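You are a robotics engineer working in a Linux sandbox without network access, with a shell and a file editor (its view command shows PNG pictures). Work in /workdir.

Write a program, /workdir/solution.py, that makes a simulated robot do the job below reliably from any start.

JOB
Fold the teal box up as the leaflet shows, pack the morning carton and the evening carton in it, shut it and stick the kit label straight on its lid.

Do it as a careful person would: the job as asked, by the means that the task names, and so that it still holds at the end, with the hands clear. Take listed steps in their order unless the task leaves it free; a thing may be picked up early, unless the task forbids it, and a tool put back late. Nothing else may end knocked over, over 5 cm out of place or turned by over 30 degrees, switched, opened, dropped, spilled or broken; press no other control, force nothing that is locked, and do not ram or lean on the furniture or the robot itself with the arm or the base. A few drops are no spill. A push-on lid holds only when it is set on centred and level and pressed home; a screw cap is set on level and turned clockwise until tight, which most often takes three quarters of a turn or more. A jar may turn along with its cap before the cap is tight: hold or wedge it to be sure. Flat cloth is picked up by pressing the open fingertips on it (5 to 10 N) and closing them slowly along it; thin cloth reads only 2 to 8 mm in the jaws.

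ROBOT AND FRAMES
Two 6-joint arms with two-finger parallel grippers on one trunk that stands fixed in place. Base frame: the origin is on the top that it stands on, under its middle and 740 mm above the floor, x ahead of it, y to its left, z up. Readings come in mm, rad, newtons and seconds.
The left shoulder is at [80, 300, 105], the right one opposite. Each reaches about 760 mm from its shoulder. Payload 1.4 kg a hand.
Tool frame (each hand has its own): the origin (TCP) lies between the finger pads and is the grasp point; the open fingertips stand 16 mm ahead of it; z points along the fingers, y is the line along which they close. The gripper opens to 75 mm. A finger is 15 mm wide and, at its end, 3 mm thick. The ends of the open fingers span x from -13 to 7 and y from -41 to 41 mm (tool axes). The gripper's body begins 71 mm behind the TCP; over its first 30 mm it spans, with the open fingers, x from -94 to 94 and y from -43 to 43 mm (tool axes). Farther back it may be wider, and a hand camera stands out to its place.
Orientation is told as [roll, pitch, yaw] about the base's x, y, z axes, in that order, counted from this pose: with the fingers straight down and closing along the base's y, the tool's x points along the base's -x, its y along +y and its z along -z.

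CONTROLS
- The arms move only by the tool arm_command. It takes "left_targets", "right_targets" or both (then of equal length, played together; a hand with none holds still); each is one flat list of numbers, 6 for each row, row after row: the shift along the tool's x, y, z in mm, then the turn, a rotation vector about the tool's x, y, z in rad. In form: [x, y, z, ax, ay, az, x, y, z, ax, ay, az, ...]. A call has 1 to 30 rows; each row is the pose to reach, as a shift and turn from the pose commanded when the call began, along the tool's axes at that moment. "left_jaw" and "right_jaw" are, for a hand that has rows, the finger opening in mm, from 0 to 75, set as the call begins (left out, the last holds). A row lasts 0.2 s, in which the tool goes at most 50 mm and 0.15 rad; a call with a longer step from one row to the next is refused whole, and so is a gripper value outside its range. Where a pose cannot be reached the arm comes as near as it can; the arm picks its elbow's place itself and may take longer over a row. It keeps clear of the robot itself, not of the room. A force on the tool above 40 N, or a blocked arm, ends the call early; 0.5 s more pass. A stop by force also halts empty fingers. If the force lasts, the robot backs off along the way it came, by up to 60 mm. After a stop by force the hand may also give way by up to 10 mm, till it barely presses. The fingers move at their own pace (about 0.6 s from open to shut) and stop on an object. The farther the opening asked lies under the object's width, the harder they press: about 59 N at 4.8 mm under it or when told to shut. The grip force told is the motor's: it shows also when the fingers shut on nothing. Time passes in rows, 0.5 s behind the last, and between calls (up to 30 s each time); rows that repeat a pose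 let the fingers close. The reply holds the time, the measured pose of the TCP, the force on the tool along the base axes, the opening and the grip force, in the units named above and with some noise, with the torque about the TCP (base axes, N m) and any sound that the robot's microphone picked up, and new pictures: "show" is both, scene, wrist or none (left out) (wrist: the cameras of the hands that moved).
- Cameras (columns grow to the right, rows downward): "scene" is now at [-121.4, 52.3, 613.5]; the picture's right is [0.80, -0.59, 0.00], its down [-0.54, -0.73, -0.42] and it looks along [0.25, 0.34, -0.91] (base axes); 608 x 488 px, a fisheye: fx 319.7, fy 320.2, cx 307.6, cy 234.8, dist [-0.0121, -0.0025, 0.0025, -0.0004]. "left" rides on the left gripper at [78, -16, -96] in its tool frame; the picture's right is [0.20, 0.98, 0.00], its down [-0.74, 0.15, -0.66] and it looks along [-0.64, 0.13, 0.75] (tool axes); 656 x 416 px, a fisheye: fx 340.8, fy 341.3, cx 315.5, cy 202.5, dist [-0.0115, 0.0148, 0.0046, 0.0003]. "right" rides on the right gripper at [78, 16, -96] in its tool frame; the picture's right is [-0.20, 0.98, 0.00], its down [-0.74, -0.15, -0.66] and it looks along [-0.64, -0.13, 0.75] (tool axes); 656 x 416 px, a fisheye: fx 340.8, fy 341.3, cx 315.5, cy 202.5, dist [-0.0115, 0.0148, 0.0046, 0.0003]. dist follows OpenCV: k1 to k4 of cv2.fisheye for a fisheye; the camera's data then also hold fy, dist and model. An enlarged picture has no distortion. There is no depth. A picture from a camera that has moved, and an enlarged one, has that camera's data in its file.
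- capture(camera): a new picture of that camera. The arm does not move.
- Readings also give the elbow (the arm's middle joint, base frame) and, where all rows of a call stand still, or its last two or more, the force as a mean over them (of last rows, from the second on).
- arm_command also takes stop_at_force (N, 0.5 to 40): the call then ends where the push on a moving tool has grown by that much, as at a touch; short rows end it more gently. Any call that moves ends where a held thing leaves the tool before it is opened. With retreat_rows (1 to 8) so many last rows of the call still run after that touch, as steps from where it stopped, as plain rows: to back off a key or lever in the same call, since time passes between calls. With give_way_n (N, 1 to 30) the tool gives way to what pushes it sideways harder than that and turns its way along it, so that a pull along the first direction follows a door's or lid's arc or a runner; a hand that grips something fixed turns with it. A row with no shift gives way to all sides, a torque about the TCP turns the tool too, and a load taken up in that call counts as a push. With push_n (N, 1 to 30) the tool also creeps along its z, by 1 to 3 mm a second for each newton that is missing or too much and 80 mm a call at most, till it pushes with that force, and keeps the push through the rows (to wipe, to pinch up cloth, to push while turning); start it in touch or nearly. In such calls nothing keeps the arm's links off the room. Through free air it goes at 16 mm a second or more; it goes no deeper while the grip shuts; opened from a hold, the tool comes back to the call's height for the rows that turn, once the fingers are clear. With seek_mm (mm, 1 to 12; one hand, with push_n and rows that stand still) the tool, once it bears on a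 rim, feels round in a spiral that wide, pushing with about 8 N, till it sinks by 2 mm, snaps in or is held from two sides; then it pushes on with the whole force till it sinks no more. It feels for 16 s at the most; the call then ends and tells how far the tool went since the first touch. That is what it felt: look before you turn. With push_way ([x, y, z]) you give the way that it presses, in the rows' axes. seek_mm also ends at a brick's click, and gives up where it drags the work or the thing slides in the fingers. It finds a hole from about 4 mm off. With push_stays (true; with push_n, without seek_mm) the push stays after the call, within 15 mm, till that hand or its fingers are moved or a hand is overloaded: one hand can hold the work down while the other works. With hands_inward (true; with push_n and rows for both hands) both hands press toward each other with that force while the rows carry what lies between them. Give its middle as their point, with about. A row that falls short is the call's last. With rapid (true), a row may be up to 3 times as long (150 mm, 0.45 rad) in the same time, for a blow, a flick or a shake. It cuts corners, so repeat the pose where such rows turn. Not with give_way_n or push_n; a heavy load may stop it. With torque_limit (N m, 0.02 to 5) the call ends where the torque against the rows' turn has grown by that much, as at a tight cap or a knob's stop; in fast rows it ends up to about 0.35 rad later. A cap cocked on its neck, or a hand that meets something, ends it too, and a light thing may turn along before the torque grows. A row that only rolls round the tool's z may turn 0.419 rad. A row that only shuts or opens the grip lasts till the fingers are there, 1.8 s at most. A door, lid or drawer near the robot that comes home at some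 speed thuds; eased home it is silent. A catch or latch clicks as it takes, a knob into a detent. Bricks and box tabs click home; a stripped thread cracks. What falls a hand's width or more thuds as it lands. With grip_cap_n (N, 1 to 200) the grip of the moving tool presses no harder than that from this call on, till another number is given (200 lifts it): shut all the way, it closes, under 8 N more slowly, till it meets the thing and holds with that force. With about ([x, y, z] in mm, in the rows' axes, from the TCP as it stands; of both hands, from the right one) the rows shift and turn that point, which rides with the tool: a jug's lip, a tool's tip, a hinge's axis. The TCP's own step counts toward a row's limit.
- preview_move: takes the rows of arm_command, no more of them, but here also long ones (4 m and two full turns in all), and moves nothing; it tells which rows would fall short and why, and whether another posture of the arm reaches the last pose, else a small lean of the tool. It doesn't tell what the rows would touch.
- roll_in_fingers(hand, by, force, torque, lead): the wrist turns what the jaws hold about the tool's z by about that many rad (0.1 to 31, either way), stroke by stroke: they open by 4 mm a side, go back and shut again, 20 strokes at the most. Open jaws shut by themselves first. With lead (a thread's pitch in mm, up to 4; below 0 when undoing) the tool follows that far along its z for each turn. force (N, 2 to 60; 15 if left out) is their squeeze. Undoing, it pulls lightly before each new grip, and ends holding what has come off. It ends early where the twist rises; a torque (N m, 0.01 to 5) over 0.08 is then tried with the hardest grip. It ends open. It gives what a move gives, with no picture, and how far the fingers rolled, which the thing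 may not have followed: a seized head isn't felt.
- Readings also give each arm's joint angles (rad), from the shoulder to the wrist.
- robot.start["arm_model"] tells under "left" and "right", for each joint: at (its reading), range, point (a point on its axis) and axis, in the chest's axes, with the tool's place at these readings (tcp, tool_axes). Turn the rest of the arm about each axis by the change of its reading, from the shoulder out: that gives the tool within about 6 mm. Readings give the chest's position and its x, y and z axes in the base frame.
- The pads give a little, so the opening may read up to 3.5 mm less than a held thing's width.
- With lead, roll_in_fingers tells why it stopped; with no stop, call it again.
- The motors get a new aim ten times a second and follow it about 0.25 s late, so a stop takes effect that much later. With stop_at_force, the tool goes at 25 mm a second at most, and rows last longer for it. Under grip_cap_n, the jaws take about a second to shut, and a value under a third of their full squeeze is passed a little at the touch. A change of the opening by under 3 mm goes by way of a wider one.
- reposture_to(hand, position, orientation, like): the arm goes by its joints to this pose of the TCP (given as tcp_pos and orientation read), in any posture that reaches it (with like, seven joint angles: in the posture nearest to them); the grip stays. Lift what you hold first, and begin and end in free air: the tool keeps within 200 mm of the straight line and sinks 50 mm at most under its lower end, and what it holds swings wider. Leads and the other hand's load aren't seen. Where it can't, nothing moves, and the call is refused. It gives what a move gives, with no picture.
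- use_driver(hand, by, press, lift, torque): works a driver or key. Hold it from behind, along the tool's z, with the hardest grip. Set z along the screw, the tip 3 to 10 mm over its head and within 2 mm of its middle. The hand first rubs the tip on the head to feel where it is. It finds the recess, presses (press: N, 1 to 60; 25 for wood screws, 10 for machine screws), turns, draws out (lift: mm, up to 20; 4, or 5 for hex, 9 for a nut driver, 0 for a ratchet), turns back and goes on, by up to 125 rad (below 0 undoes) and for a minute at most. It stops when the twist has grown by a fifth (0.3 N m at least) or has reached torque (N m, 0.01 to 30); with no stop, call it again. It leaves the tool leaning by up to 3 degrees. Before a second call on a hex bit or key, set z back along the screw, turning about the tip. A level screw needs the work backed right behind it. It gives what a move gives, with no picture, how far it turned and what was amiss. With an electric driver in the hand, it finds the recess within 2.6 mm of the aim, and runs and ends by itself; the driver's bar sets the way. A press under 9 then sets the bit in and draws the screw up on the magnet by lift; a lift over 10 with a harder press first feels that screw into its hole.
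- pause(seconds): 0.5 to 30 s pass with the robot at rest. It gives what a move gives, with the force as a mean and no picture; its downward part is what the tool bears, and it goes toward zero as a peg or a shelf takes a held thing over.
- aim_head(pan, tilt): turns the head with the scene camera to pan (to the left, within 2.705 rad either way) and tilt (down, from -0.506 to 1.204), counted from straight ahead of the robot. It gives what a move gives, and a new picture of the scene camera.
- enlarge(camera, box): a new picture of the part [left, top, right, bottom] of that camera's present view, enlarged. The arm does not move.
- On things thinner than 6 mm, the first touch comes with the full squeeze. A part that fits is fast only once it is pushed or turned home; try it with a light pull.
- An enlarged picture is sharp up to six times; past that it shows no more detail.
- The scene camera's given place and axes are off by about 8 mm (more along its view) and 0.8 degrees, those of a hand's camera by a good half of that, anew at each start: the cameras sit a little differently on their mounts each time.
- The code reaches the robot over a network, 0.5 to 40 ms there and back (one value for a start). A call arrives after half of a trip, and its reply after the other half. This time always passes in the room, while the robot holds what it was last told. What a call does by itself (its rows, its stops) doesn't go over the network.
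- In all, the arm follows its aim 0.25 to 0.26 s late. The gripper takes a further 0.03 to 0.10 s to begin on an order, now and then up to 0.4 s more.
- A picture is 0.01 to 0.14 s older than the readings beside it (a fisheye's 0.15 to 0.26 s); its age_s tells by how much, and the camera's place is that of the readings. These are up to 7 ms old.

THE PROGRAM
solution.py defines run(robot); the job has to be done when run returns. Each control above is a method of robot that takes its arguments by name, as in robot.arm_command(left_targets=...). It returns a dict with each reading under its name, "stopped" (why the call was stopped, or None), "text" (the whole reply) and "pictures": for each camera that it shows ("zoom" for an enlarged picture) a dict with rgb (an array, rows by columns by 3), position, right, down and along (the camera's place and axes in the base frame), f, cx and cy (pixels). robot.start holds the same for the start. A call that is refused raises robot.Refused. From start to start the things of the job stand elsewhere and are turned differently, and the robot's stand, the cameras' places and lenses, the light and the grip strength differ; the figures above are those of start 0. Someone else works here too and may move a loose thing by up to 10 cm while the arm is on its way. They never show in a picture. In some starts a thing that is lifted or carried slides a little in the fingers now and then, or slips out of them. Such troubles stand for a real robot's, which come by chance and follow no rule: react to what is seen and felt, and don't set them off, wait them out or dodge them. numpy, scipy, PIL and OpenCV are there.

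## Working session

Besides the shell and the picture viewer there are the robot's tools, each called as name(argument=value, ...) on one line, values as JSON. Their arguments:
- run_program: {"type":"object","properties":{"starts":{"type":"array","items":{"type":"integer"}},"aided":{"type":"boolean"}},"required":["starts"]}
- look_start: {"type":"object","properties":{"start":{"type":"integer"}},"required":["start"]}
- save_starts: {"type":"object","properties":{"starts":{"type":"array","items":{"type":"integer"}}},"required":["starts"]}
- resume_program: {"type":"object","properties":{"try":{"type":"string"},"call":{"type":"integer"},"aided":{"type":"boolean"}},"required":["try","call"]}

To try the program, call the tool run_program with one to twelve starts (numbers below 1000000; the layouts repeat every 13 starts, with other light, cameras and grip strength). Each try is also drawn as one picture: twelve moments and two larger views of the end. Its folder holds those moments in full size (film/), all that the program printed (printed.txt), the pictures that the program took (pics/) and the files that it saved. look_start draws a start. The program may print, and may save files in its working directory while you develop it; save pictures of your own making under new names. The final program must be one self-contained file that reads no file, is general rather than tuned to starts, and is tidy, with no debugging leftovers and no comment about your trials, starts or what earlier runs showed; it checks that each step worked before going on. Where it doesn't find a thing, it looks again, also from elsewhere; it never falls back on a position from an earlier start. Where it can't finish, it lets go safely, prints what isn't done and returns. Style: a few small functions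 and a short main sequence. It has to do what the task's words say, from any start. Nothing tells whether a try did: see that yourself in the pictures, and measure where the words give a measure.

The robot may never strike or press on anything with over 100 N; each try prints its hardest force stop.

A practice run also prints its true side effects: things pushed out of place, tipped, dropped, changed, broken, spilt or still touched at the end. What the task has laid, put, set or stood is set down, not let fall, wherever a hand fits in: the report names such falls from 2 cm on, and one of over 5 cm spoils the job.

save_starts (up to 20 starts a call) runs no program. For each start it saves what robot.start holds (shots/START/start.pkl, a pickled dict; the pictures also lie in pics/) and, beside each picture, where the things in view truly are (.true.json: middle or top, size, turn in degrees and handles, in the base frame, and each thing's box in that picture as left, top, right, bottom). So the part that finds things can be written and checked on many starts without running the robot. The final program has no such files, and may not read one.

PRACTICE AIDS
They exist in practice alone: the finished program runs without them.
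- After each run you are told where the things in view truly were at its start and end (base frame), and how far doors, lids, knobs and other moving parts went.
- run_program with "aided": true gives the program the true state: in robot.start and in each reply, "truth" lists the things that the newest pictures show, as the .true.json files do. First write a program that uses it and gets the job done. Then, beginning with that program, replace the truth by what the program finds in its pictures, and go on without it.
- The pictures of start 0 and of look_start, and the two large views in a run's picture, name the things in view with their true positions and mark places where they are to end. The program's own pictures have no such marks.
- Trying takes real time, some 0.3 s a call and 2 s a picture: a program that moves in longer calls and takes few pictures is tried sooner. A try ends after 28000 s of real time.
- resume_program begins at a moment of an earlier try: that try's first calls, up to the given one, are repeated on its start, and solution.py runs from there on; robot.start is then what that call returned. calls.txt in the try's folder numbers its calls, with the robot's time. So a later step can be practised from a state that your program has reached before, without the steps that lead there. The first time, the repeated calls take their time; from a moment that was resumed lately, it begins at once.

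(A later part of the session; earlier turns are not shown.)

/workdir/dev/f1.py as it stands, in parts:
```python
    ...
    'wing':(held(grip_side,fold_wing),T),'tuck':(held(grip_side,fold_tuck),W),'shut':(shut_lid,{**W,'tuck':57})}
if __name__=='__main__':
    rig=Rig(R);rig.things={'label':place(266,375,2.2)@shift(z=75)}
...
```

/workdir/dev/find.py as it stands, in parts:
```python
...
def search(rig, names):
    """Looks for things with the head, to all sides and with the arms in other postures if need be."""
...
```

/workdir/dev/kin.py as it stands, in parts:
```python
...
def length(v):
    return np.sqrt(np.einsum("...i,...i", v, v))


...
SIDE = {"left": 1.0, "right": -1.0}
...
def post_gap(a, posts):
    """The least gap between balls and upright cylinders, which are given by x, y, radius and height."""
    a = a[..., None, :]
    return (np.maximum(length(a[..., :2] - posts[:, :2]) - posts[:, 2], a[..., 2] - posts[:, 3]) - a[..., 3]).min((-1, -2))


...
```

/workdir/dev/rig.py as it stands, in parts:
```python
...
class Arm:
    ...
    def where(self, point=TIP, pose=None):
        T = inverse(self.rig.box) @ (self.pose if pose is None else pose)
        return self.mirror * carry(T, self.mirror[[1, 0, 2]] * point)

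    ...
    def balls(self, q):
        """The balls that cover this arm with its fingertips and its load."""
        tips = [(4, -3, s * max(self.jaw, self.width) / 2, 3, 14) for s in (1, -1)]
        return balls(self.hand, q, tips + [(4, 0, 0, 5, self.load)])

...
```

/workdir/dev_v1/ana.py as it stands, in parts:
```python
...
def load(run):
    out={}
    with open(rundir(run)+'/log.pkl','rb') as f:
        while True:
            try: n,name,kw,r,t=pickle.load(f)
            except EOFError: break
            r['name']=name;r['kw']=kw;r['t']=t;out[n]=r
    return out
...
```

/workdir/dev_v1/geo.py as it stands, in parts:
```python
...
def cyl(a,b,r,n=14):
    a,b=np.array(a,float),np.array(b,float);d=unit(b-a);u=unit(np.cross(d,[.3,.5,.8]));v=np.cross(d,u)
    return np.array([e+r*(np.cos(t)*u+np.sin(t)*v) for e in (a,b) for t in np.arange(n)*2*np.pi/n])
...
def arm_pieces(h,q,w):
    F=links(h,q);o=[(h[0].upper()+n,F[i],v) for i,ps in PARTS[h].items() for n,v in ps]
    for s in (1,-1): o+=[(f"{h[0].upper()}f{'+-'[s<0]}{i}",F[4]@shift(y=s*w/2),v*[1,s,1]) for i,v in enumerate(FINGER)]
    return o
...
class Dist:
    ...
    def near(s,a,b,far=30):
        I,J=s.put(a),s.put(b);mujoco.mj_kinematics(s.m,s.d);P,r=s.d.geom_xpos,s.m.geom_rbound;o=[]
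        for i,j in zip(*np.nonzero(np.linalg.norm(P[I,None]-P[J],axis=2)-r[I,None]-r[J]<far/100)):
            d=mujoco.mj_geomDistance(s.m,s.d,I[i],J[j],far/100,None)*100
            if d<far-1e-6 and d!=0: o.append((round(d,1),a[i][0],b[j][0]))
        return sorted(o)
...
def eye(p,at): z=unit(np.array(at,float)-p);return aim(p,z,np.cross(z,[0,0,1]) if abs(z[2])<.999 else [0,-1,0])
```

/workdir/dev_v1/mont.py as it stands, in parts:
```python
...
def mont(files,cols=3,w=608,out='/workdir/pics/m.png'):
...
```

run_program(starts=[0,1,2,3], aided=true)

```text
start 0: the program ran to its end; ended at 8 s after 313 calls; force stops 0; side effects: none; picture: runs/059_start0/film.png
truly, at the start (base frame, mm): teal box middle [231.0, 252.0, 2.0], turned 76.0 degrees; morning carton middle [290.0, -126.0, 9.0], turned 3.0 degrees; teal box inside top [227.0, 253.0, 3.0], turned 76.0 degrees; evening carton middle [86.0, -130.0, 9.0], turned -33.0 degrees; kit label middle [52.0, 531.0, 75.0], turned 52.0 degrees; teal box right front ear middle [335.0, 337.0, 2.0], turned to -0.0 degrees (shut 90.0, open 0.0); teal box front wall middle [310.0, 233.0, 2.0], turned to 0.0 degrees (shut 90.0, open 0.0); teal box right outer wall middle [260.0, 367.0, 2.0], turned to -0.0 degrees (shut 90.0, open 0.0); teal box right wall top middle [268.0, 399.0, 2.0], turned to -0.0 degrees (shut 90.0, open 0.0); teal box right inner wall middle [276.0, 430.0, 2.0], turned to -0.0 degrees (shut 90.0, open 0.0); teal box left front ear middle [282.0, 129.0, 2.0], turned to -0.0 degrees (shut 90.0, open 0.0); teal box right back ear middle [180.0, 376.0, 2.0], turned to 0.0 degrees (shut 90.0, open 0.0); teal box back wall middle [153.0, 272.0, 2.0], turned to -0.0 degrees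 (shut 90.0, open 0.0); teal box left outer wall middle [203.0, 138.0, 2.0], turned to -0.0 degrees (shut 90.0, open 0.0); teal box left wall top middle [194.0, 106.0, 2.0], turned to -0.0 degrees (shut 90.0, open 0.0); teal box left back ear middle [128.0, 168.0, 2.0], turned to 0.0 degrees (shut 90.0, open 0.0)
truly, at the end (base frame, mm): teal box middle [231.0, 252.0, 2.0], turned 76.0 degrees; morning carton middle [290.0, -126.0, 9.0], turned 3.0 degrees; teal box inside top [227.0, 253.0, 3.0], turned 76.0 degrees; evening carton middle [86.0, -130.0, 9.0], turned -33.0 degrees; kit label middle [52.0, 531.0, 75.0], turned 52.0 degrees; teal box right front ear middle [335.0, 337.0, 2.0], turned to -0.0 degrees (shut 90.0, open 0.0); teal box front wall middle [310.0, 233.0, 2.0], turned to 0.0 degrees (shut 90.0, open 0.0); teal box right outer wall middle [260.0, 367.0, 2.0], turned to -0.0 degrees (shut 90.0, open 0.0); teal box right wall top middle [268.0, 399.0, 2.0], turned to -0.0 degrees (shut 90.0, open 0.0); teal box right inner wall middle [276.0, 430.0, 2.0], turned to -0.0 degrees (shut 90.0, open 0.0); teal box left front ear middle [282.0, 129.0, 2.0], turned to -0.0 degrees (shut 90.0, open 0.0); teal box right back ear middle [180.0, 376.0, 2.0], turned to 0.0 degrees (shut 90.0, open 0.0); teal box back wall middle [153.0, 272.0, 2.0], turned to -0.0 degrees (shut 90.0, open 0.0); teal box left outer wall middle [203.0, 138.0, 2.0], turned to -0.0 degrees (shut 90.0, open 0.0); teal box left wall top middle [194.0, 106.0, 2.0], turned to -0.0 degrees (shut 90.0, open 0.0); teal box left back ear middle [128.0, 168.0, 2.0], turned to 0.0 degrees (shut 90.0, open 0.0)
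truly, parts that move: teal box right front ear turns from 90 (shut) to 0 (open) degrees: -0 at the start, -0 to -0 on the way, -0 at the end; teal box front wall turns from 90 (shut) to 0 (open) degrees: 0 at the start, 0 to 0 on the way, 0 at the end; teal box right outer wall turns from 90 (shut) to 0 (open) degrees: -0 at the start, -0 to -0 on the way, -0 at the end; teal box right wall top turns from 90 (shut) to 0 (open) degrees: -0 at the start, -0 to -0 on the way, -0 at the end; teal box right inner wall turns from 90 (shut) to 0 (open) degrees: -0 at the start, -0 to -0 on the way, -0 at the end; teal box left front ear turns from 90 (shut) to 0 (open) degrees: -0 at the start, -0 to -0 on the way, -0 at the end; teal box right back ear turns from 90 (shut) to 0 (open) degrees: 0 at the start, 0 to 0 on the way, 0 at the end; teal box back wall turns from 90 (shut) to 0 (open) degrees: -0 at the start, -0 to -0 on the way, -0 at the end

start 1: the program ran to its end; ended at 3 s after 313 calls; force stops 0; side effects: none; picture: runs/059_start1/film.png
truly, at the start (base frame, mm): teal box middle [199.0, -129.0, 2.0], turned 125.0 degrees; morning carton middle [187.0, -470.0, 9.0], turned 18.0 degrees; teal box inside top [196.0, -131.0, 3.0], turned 125.0 degrees; evening carton middle [65.0, -475.0, 9.0], turned 57.0 degrees; kit label middle [228.0, 170.0, 75.0], turned 94.0 degrees; teal box left inner wall middle [304.0, -279.0, 2.0], turned to -0.0 degrees (shut 90.0, open 0.0); teal box left wall top middle [285.0, -253.0, 2.0], turned to -0.0 degrees (shut 90.0, open 0.0); teal box left front ear middle [326.0, -171.0, 2.0], turned to -0.0 degrees (shut 90.0, open 0.0); teal box left outer wall middle [267.0, -226.0, 2.0],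 turned to -0.0 degrees (shut 90.0, open 0.0); teal box left back ear middle [195.0, -262.0, 2.0], turned to 0.0 degrees (shut 90.0, open 0.0); label feeder middle [188.0, 167.0, 38.0], turned 94.0 degrees; teal box front wall middle [266.0, -83.0, 2.0], turned to 0.0 degrees (shut 90.0, open 0.0); teal box left lid wing middle [124.0, -301.0, 2.0], turned to 0.0 degrees (shut 90.0, open 0.0); teal box back wall middle [133.0, -175.0, 2.0], turned to -0.0 degrees (shut 90.0, open 0.0); teal box lid middle [68.0, -220.0, 2.0], turned to -0.0 degrees (shut 90.0, open 0.0); teal box right front ear middle [203.0, 5.0, 2.0], turned to -0.0 degrees (shut 90.0, open 0.0)
truly, at the end (base frame, mm): teal box middle [199.0, -129.0, 2.0], turned 125.0 degrees; morning carton middle [187.0, -470.0, 9.0], turned 18.0 degrees; teal box inside top [196.0, -131.0, 3.0], turned 125.0 degrees; evening carton middle [65.0, -475.0, 9.0], turned 57.0 degrees; kit label middle [228.0, 170.0, 75.0], turned 94.0 degrees; teal box left inner wall middle [304.0, -279.0, 2.0], turned to -0.0 degrees (shut 90.0, open 0.0); teal box left wall top middle [285.0, -253.0, 2.0], turned to -0.0 degrees (shut 90.0, open 0.0); teal box left front ear middle [326.0, -171.0, 2.0], turned to -0.0 degrees (shut 90.0, open 0.0); teal box left outer wall middle [267.0, -226.0, 2.0], turned to -0.0 degrees (shut 90.0, open 0.0); teal box left back ear middle [195.0, -262.0, 2.0], turned to 0.0 degrees (shut 90.0, open 0.0); label feeder middle [188.0, 167.0, 38.0], turned 94.0 degrees; teal box front wall middle [266.0, -83.0, 2.0], turned to 0.0 degrees (shut 90.0, open 0.0); teal box left lid wing middle [124.0, -301.0, 2.0], turned to 0.0 degrees (shut 90.0, open 0.0); teal box back wall middle [133.0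, -175.0, 2.0], turned to -0.0 degrees (shut 90.0, open 0.0); teal box lid middle [68.0, -220.0, 2.0], turned to -0.0 degrees (shut 90.0, open 0.0); teal box right front ear middle [203.0, 5.0, 2.0], turned to -0.0 degrees (shut 90.0, open 0.0)
truly, parts that move: teal box left inner wall turns from 90 (shut) to 0 (open) degrees: -0 at the start, -0 to -0 on the way, -0 at the end; teal box left wall top turns from 90 (shut) to 0 (open) degrees: -0 at the start, -0 to -0 on the way, -0 at the end; teal box left front ear turns from 90 (shut) to 0 (open) degrees: -0 at the start, -0 to -0 on the way, -0 at the end; teal box left outer wall turns from 90 (shut) to 0 (open) degrees: -0 at the start, -0 to -0 on the way, -0 at the end; teal box left back ear turns from 90 (shut) to 0 (open) degrees: 0 at the start, 0 to 0 on the way, 0 at the end; teal box front wall turns from 90 (shut) to 0 (open) degrees: 0 at the start, 0 to 0 on the way, 0 at the end; teal box left lid wing turns from 90 (shut) to 0 (open) degrees: 0 at the start, 0 to 0 on the way, 0 at the end; teal box back wall turns from 90 (shut) to 0 (open) degrees: -0 at the start, -0 to -0 on the way, -0 at the end

start 2: the program ran to its end; ended at 2 s after 312 calls; force stops 0; side effects: none; picture: runs/059_start2/film.png
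truly, at the start (base frame, mm): teal box middle [240.0, -308.0, 2.0], turned 83.0 degrees; morning carton middle [29.0, -480.0, 9.0], turned -102.0 degrees; teal box inside top [236.0, -308.0, 3.0], turned 83.0 degrees; evening carton middle [181.0, -645.0, 9.0], turned 31.0 degrees; kit label middle [186.0, 142.0, 75.0], turned 117.0 degrees; teal box front wall middle [321.0, -318.0, 2.0], turned to -0.0 degrees (shut 90.0, open 0.0); teal box right front ear middle [332.0, -211.0, 2.0], turned to -0.0 degrees (shut 90.0, open 0.0); teal box left front ear middle [307.0, -424.0, 2.0], turned to -0.0 degrees (shut 90.0, open 0.0); teal box right outer wall middle [255.0, -191.0, 2.0], turned to -0.0 degrees (shut 90.0, open 0.0); teal box right wall top middle [259.0, -158.0, 2.0], turned to -0.0 degrees (shut 90.0, open 0.0); teal box right inner wall middle [262.0, -127.0, 2.0], turned to -0.0 degrees (shut 90.0, open 0.0); teal box left outer wall middle [226.0, -425.0, 2.0], turned to -0.0 degrees (shut 90.0, open 0.0); teal box back wall middle [160.0, -298.0, 2.0], turned to -0.0 degrees (shut 90.0, open 0.0); teal box left wall top middle [222.0, -458.0, 2.0], turned to -0.0 degrees (shut 90.0, open 0.0); teal box right back ear middle [174.0, -192.0, 2.0], turned to 0.0 degrees (shut 90.0, open 0.0); teal box left inner wall middle [218.0, -490.0, 2.0], turned to -0.0 degrees (shut 90.0, open 0.0)
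truly, at the end (base frame, mm): teal box middle [240.0, -308.0, 2.0], turned 83.0 degrees; morning carton middle [29.0, -480.0, 9.0], turned -102.0 degrees; teal box inside top [236.0, -308.0, 3.0], turned 83.0 degrees; evening carton middle [181.0, -645.0, 9.0], turned 31.0 degrees; kit label middle [186.0, 142.0, 75.0], turned 117.0 degrees; teal box front wall middle [321.0, -318.0, 2.0], turned to -0.0 degrees (shut 90.0, open 0.0); teal box right front ear middle [332.0, -211.0, 2.0], turned to -0.0 degrees (shut 90.0, open 0.0); teal box left front ear middle [307.0, -424.0, 2.0], turned to -0.0 degrees (shut 90.0, open 0.0); teal box right outer wall middle [255.0, -191.0, 2.0], turned to -0.0 degrees (shut 90.0, open 0.0); teal box right wall top middle [259.0, -158.0, 2.0], turned to -0.0 degrees (shut 90.0, open 0.0); teal box right inner wall middle [262.0, -127.0, 2.0], turned to -0.0 degrees (shut 90.0, open 0.0); teal box left outer wall middle [226.0, -425.0, 2.0], turned to -0.0 degrees (shut 90.0, open 0.0); teal box back wall middle [160.0, -298.0, 2.0], turned to -0.0 degrees (shut 90.0, open 0.0); teal box left wall top middle [222.0, -458.0, 2.0], turned to -0.0 degrees (shut 90.0, open 0.0); teal box right back ear middle [174.0, -192.0, 2.0], turned to 0.0 degrees (shut 90.0, open 0.0); teal box left inner wall middle [218.0, -490.0, 2.0], turned to -0.0 degrees (shut 90.0, open 0.0)
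truly, parts that move: teal box front wall turns from 90 (shut) to 0 (open) degrees: -0 at the start, -0 to -0 on the way, -0 at the end; teal box right front ear turns from 90 (shut) to 0 (open) degrees: -0 at the start, -0 to -0 on the way, -0 at the end; teal box left front ear turns from 90 (shut) to 0 (open) degrees: -0 at the start, -0 to -0 on the way, -0 at the end; teal box right outer wall turns from 90 (shut) to 0 (open) degrees: -0 at the start, -0 to -0 on the way, -0 at the end; teal box right wall top turns from 90 (shut) to 0 (open) degrees: -0 at the start, -0 to -0 on the way, -0 at the end; teal box right inner wall turns from 90 (shut) to 0 (open) degrees: -0 at the start, -0 to -0 on the way, -0 at the end; teal box left outer wall turns from 90 (shut) to 0 (open) degrees: -0 at the start, -0 to -0 on the way, -0 at the end; teal box back wall turns from 90 (shut) to 0 (open) degrees: -0 at the start, -0 to -0 on the way, -0 at the end

start 3: the program ran to its end; ended at 8 s after 312 calls; force stops 0; side effects: none; picture: runs/059_start3/film.png
truly, at the start (base frame, mm): teal box middle [187.0, 137.0, 2.0], turned 58.0 degrees; morning carton middle [224.0, -156.0, 9.0], turned -128.0 degrees; teal box inside top [184.0, 139.0, 3.0], turned 58.0 degrees; evening carton middle [43.0, -148.0, 9.0], turned 5.0 degrees; kit label middle [146.0, 476.0, 75.0], turned 88.0 degrees; teal box right inner wall middle [284.0, 292.0, 2.0], turned to -0.0 degrees (shut 90.0, open 0.0); teal box right wall top middle [267.0, 265.0, 2.0], turned to -0.0 degrees (shut 90.0, open 0.0); teal box right front ear middle [312.0, 186.0, 2.0], turned to -0.0 degrees (shut 90.0, open 0.0); teal box right outer wall middle [250.0, 237.0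, 2.0], turned to -0.0 degrees (shut 90.0, open 0.0); teal box right back ear middle [177.0, 270.0, 2.0], turned to 0.0 degrees (shut 90.0, open 0.0); teal box front wall middle [255.0, 94.0, 2.0], turned to 0.0 degrees (shut 90.0, open 0.0); teal box right lid wing middle [103.0, 306.0, 2.0], turned to 0.0 degrees (shut 90.0, open 0.0); teal box back wall middle [118.0, 180.0, 2.0], turned to -0.0 degrees (shut 90.0, open 0.0); label feeder middle [106.0, 478.0, 38.0], turned 88.0 degrees; teal box left front ear middle [197.0, 4.0, 2.0], turned to -0.0 degrees (shut 90.0, open 0.0); teal box lid middle [51.0, 222.0, 2.0], turned to -0.0 degrees (shut 90.0, open 0.0)
truly, at the end (base frame, mm): teal box middle [187.0, 137.0, 2.0], turned 58.0 degrees; morning carton middle [224.0, -156.0, 9.0], turned -128.0 degrees; teal box inside top [184.0, 139.0, 3.0], turned 58.0 degrees; evening carton middle [43.0, -148.0, 9.0], turned 5.0 degrees; kit label middle [146.0, 476.0, 75.0], turned 88.0 degrees; teal box right inner wall middle [284.0, 292.0, 2.0], turned to -0.0 degrees (shut 90.0, open 0.0); teal box right wall top middle [267.0, 265.0, 2.0], turned to -0.0 degrees (shut 90.0, open 0.0); teal box right front ear middle [312.0, 186.0, 2.0], turned to -0.0 degrees (shut 90.0, open 0.0); teal box right outer wall middle [250.0, 237.0, 2.0], turned to -0.0 degrees (shut 90.0, open 0.0); teal box right back ear middle [177.0, 270.0, 2.0], turned to 0.0 degrees (shut 90.0, open 0.0); teal box front wall middle [255.0, 94.0, 2.0], turned to 0.0 degrees (shut 90.0, open 0.0); teal box right lid wing middle [103.0, 306.0, 2.0], turned to 0.0 degrees (shut 90.0, open 0.0); teal box back wall middle [118.0, 180.0, 2.0], turned to -0.0 degrees (shut 90.0, open 0.0); label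 feeder middle [106.0, 478.0, 38.0], turned 88.0 degrees; teal box left front ear middle [197.0, 4.0, 2.0], turned to -0.0 degrees (shut 90.0, open 0.0); teal box lid middle [51.0, 222.0, 2.0], turned to -0.0 degrees (shut 90.0, open 0.0)
truly, parts that move: teal box right inner wall turns from 90 (shut) to 0 (open) degrees: -0 at the start, -0 to -0 on the way, -0 at the end; teal box right wall top turns from 90 (shut) to 0 (open) degrees: -0 at the start, -0 to -0 on the way, -0 at the end; teal box right front ear turns from 90 (shut) to 0 (open) degrees: -0 at the start, -0 to -0 on the way, -0 at the end; teal box right outer wall turns from 90 (shut) to 0 (open) degrees: -0 at the start, -0 to -0 on the way, -0 at the end; teal box right back ear turns from 90 (shut) to 0 (open) degrees: 0 at the start, 0 to 0 on the way, 0 at the end; teal box front wall turns from 90 (shut) to 0 (open) degrees: 0 at the start, 0 to 0 on the way, 0 at the end; teal box right lid wing turns from 90 (shut) to 0 (open) degrees: 0 at the start, 0 to 0 on the way, 0 at the end; teal box back wall turns from 90 (shut) to 0 (open) degrees: -0 at the start, -0 to -0 on the way, -0 at the end
```

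```bash
cd /workdir/dev; cat > p2.py <<'E'
from f1 import *
import collections
D=[x for f in glob.glob('/workdir/runs/*/res.pkl') for x in pickle.load(open(f,'rb'))]
def last(t): return any(re.search(r'short: row [\d, ]*6 \(',l) for l in t.splitlines())
if __name__=='__main__':
    print(collections.Counter((k,re.sub(r'[\d.,\[\]-]+','',t)[:100].replace('left','').replace('right','').replace('  ',' ').replace('  ',' ')) for k,q,t in D).most_common(14))
    for kind in ('body','pole','arms'):
        v=np.array([((gap(*(balls(h,x)[1:] for h,x in q.items())) if k=='arms' else [post_gap(balls(h,x),BODY[:2] if k=='body' else BODY[2:]) for h,x in q.items()][0]),last(t)) for k,q,t in D if k==kind])
        print(kind,[(a,int(v[m,1].sum()),int(m.sum())) for a in range(-60,15,5) if (m:=(v[:,0]>=a)&(v[:,0]<a+5)).any()])
E
python3 p2.py
```

```text
[(('arms', 'every row is in reach'), 369), (('body', 'every row is in reach'), 278), (('pole', 'every row is in reach'), 179), (('body', " hand would fall short: row (row : the arm would meet the robot's body; short by mm and rad;"), 117), (('body', " hand would fall short: row (row : the arm would meet the robot's body; short by mm and rad; "), 69), (('arms', ' hand would fall short: row (row : the arm would meet the other arm; short by mm and rad; an'), 60), (('pole', " hand would fall short: row (row : the arm would meet the robot's body; short by mm and rad; "), 39), (('arms', ' hand would fall short: row (row : the arm would meet the other arm; short by mm and rad; ano'), 34), (('body', " hand would fall short: row (row : the arm would meet the robot's body; short by mm and rad"), 33), (('pole', " hand would fall short: row (row : the arm would meet the robot's body; short by mm and rad;"), 32), (('arms', ' hand would fall short: row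 (row : the arm would meet the other arm; short by mm and rad; a'), 25), (('arms', ' hand would fall short: row (row : the arm would meet the other arm; short by mm and rad; '), 4), (('arms', " hand would fall short: row (row : the arm would meet the robot's body; short by mm and rad; "), 3), (('arms', " hand would fall short: row (row : the arm would meet the robot's body; short by mm and rad;"), 2)]
body [(-60, 19, 19), (-55, 18, 18), (-50, 24, 24), (-45, 24, 26), (-40, 24, 27), (-35, 23, 29), (-30, 31, 39), (-25, 18, 34), (-20, 14, 55), (-15, 8, 31), (-10, 12, 57), (-5, 4, 49), (0, 0, 45), (5, 3, 47)]
pole [(-50, 5, 7), (-45, 5, 11), (-40, 15, 19), (-35, 11, 18), (-30, 3, 12), (-25, 8, 18), (-20, 11, 23), (-15, 9, 15), (-10, 4, 22), (-5, 0, 25), (0, 0, 24), (5, 0, 35), (10, 0, 21)]
arms [(-35, 16, 16), (-30, 11, 11), (-25, 21, 22), (-20, 23, 26), (-15, 22, 39), (-10, 15, 50), (-5, 8, 63), (0, 4, 70), (5, 8, 97), (10, 2, 106)]
```

```bash
cd /workdir/dev; cat > p3.py <<'E'
from p2 import *
from geo import *
def full(q): return {h:q.get(h,np.array([0,.45,1.3,1.4,1.57,0])) for h in SIDE}
y=np.array([last(t) for k,q,t in D]);K=np.array([k for k,q,t in D])
FIX=[('pole',np.eye(4),cyl((0,0,0),(0,0,600),1)),('polefoot',np.eye(4),cyl((0,0,0),(0,0,20),50))]
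Dd=Dist(FIX)
rows=[]
for (k,q,t),l in zip(D,y):
    P={h:arm_pieces(h,v,75) for h,v in q.items()}
    p=list(P.values())[0]
    if k=='arms': n=Dd.near(*P.values(),60)
    elif k=='pole': n=Dd.near(p[3:],FIX[:1],120)
    else: n=Dd.near(p[4:],p[:1],120)
    m=re.search(r'short by ([\d.]+)',t)
    rows.append((k,l,*(n[0] if n else (120,'',''))))
for kind in ('body','pole','arms'):
    v=np.array([(r[2],r[1]) for r in rows if r[0]==kind])
    print(kind,[(a,int(v[m,1].sum()),int(m.sum())) for a in range(-20,90,4) if (m:=(v[:,0]>=a)&(v[:,0]<a+4)).any()])
    print(collections.Counter((r[3][1:4],r[4][1:4]) for r in rows if r[0]==kind and r[1]).most_common(8))
E
python3 p3.py
```

```text
body [(-20, 7, 7), (-16, 24, 24), (-12, 25, 26), (-8, 21, 25), (-4, 19, 21), (0, 17, 20), (4, 18, 24), (8, 7, 23), (12, 7, 30), (16, 10, 29), (20, 14, 37), (24, 7, 28), (28, 4, 26), (32, 5, 26), (36, 1, 12), (40, 2, 17), (44, 0, 16), (48, 3, 12), (52, 3, 15), (56, 1, 10), (60, 0, 3), (64, 1, 3), (68, 0, 7), (72, 0, 5), (76, 0, 1), (80, 0, 3), (84, 0, 2), (88, 0, 3)]
[(('cam', 'upp'), 109), (('sta', 'upp'), 35), (('pla', 'upp'), 27), (('f+4', 'upp'), 17), (('m6', 'upp'), 14), (('f-4', 'upp'), 6), (('f-3', 'upp'), 5), (('mot', 'upp'), 4)]
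pole [(-12, 4, 4), (-8, 3, 4), (-4, 7, 8), (0, 10, 10), (4, 5, 13), (8, 6, 11), (12, 5, 13), (16, 3, 12), (20, 7, 13), (24, 7, 16), (28, 5, 12), (32, 4, 18), (36, 1, 12), (40, 4, 14), (44, 0, 22), (48, 0, 16), (52, 0, 8), (56, 0, 11), (60, 0, 10), (64, 0, 8), (68, 0, 2), (72, 0, 2), (76, 0, 2), (80, 0, 1), (84, 0, 2), (88, 0, 1)]
[(('cam', 'ole'), 36), (('w4', 'ole'), 13), (('m6', 'ole'), 7), (('m5', 'ole'), 6), (('sta', 'ole'), 4), (('f+3', 'ole'), 2), (('f-4', 'ole'), 1), (('f-3', 'ole'), 1)]
arms [(-20, 11, 11), (-16, 10, 10), (-12, 18, 18), (-8, 26, 28), (-4, 20, 27), (0, 12, 33), (4, 8, 52), (8, 6, 54), (12, 3, 60), (16, 0, 48), (20, 3, 70), (24, 2, 41), (28, 0, 27), (32, 0, 6), (36, 0, 3), (44, 0, 1)]
[(('m5', 'm5'), 110), (('w4', 'm5'), 2), (('w4', 'w4'), 2), (('m5', 'w4'), 2), (('upp', 'm5'), 2), (('f+3', 'f-3'), 1), (('m5', 'f+4'), 1), (('mot', 'm5'), 1)]
```

```bash
cd /workdir/dev; cat > p4.py <<'E'
from p2 import *
import kin
y=np.array([last(t) for k,q,t in D]);K=np.array([k for k,q,t in D])
clean=np.array([(not last(t)) or bool(re.search(r'short: row (5, )?6 \(',t)) for k,q,t in D])
Q={k:np.array([list(q.values())[0] for kk,q,t in D if kk==k])[clean[K==k]] for k in ('body','pole')}
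QA=np.array([[q['left'],q['right']] for kk,q,t in D if kk=='arms'])[clean[K=='arms']]
Yk={k:y[(K==k)&clean] for k in ('body','pole','arms')}
print({k:(len(v),v.sum()) for k,v in Yk.items()})
# where are the balls in free / blocked probes?
for kind,c in (('body',(60,300)),('pole',(0,0))):
    b=balls('left',Q[kind]);r=length(b[...,:2]-c);im=np.full((2*330,8*230,3),255,np.uint8)
    for j,i in enumerate((0,1,2,3,4,5,6,7)):
        for rr,z,l in zip(r[:,i],b[:,i,2],Yk[kind]):
            if rr<225: cv2.circle(im,(int(j*230+rr),int(660-2*z)),2,(255,0,0) if l else (0,150,0),-1)
        for g in range(0,201,50): cv2.line(im,(j*230+g,0),(j*230+g,660),(0,0,0) if g==0 else (190,190,190))
    for g in range(0,330,50): cv2.line(im,(0,660-2*g),(1840,660-2*g),(190,190,190))
    globals().setdefault('ims',[]).append(im)
from mont import mont;mont(ims,1,1500)
E
python3 p4.py
```

```text
{'body': (497, np.int64(219)), 'pole': (250, np.int64(71)), 'arms': (490, np.int64(120))}
```

View /workdir/pics/m.png

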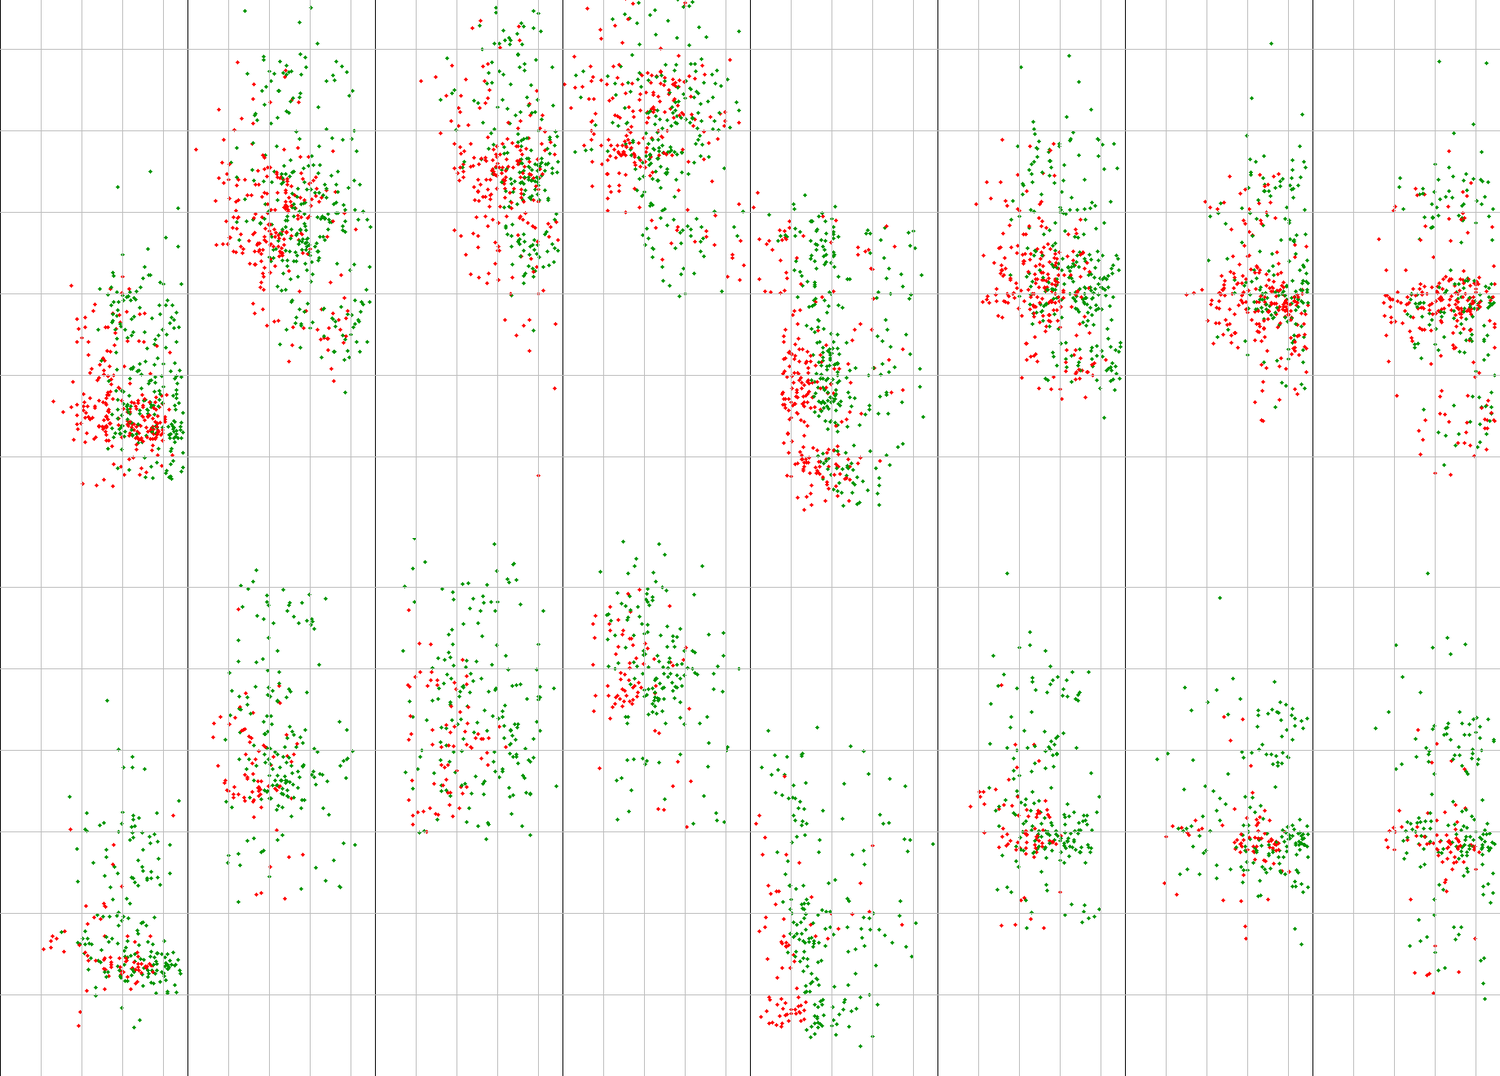

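```bash
cd /workdir/dev; cat > p5.py <<'E'
exec(open('p4.py').read().split('# where')[0])
P0=dict(fr=26,r1=40,m5z=62,m5r=42,m5x=74,w4r=45,w4x=15,w4z=20,cx=87,cy=-18,cz=-108,cr=21,mr=36,pr=29,pr2=29,stalk=10,fore=40,br=50,bh=110,plr=85,plh=15,sh=45,up=35,k=.2,x0=0,por=25,ftr=55,fth=30)
S=np.array([.1 if k=='k' else 15 if k in('br','bh','plr','plh','sh','up','x0','por','ftr','fth') else 5 for k in P0])
def model(v):
    p=type('P',(),dict(zip(P0,np.array(list(P0.values()))+S*v)))
    kin.BALLS=np.array([(4,-18,0,-28,p.fr),(3,0,0,0,p.r1),(2,p.m5x,0,p.m5z,p.m5r),(2,p.w4x,0,p.w4z,p.w4r),(4,p.cx,p.cy,p.cz,p.cr),(4,-44,0,-115,p.mr),*((4,x,y,-74,r) for x,r in((-77,p.pr),(-11,p.pr2)) for y in(-25,25)),(4,45,-12,-120,p.stalk),*((1,x,0,60,p.fore) for x in(60,105,150,195)),(1,0,0,0,55),(0,0,0,205,42)],float)
    g={}
    for k in ('body','pole'):
        b=balls('left',Q[k],[(0,0,0,0,p.sh)]+[(0,0,0,z,p.up) for z in (45,90,135)]);own=b[:,:11]
        g[k]=np.min([post_gap(own,np.array([(60,300,p.br,p.bh),(60,300,p.plr,p.plh),(0,0,p.ftr,p.fth)])),gap(own,b[:,-4:]),gap(b[:,:16],np.array([(p.x0-p.k*z,0,z,p.por) for z in range(30,400,25)]))],0)
    g['arms']=gap(balls('left',QA[:,0]),balls('right',QA[:,1]))
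    return g
def res(v):
    g=model(v);return np.r_[v,np.concatenate([np.sqrt(2*np.minimum(np.logaddexp(0,np.where(Yk[k],1,-1)*g[k]/2),4)) for k in g])]
v=least_squares(res,np.zeros(len(S)),diff_step=None,ftol=1e-4).x
print({k:round(float(a+s*x),2) for (k,a),s,x in zip(P0.items(),S,v)})
for k,g in model(v).items(): print(k,[(a,int(Yk[k][m].sum()),int(m.sum())) for a in range(-20,44,4) if (m:=(g>=a)&(g<a+4)).any()])
E
time python3 p5.py
```

```text
{'body': (497, np.int64(219)), 'pole': (250, np.int64(71)), 'arms': (490, np.int64(120))}
{'fr': 25.99, 'r1': 35.72, 'm5z': 68.58, 'm5r': 35.19, 'm5x': 73.53, 'w4r': 43.42, 'w4x': 11.93, 'w4z': 15.89, 'cx': 80.25, 'cy': -13.82, 'cz': -106.88, 'cr': 17.87, 'mr': 38.51, 'pr': 17.26, 'pr2': 31.77, 'stalk': 8.37, 'fore': 40.0, 'br': 63.97, 'bh': 102.83, 'plr': 88.8, 'plh': 28.74, 'sh': 50.41, 'up': 41.58, 'k': 0.32, 'x0': 26.19, 'por': 28.16, 'ftr': 53.12, 'fth': 43.0}
body [(-20, 18, 18), (-16, 31, 31), (-12, 26, 26), (-8, 19, 23), (-4, 21, 37), (0, 15, 33), (4, 4, 28), (8, 3, 37), (12, 4, 31), (16, 0, 36), (20, 0, 27), (24, 0, 18), (28, 0, 12), (32, 0, 11), (36, 0, 18), (40, 0, 10)]
pole [(-20, 10, 10), (-16, 7, 7), (-12, 8, 9), (-8, 6, 7), (-4, 13, 18), (0, 4, 13), (4, 1, 9), (8, 1, 19), (12, 0, 21), (16, 0, 21), (20, 0, 15), (24, 0, 16), (28, 0, 13), (32, 0, 12), (36, 0, 8), (40, 0, 7)]
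arms [(-20, 8, 8), (-16, 11, 11), (-12, 18, 18), (-8, 21, 22), (-4, 20, 29), (0, 11, 39), (4, 2, 29), (8, 6, 50), (12, 6, 66), (16, 1, 53), (20, 1, 74), (24, 2, 26), (28, 0, 22), (32, 0, 20), (36, 1, 11)]
real	0m5.830s
user	0m6.994s
sys	0m0.172s
```

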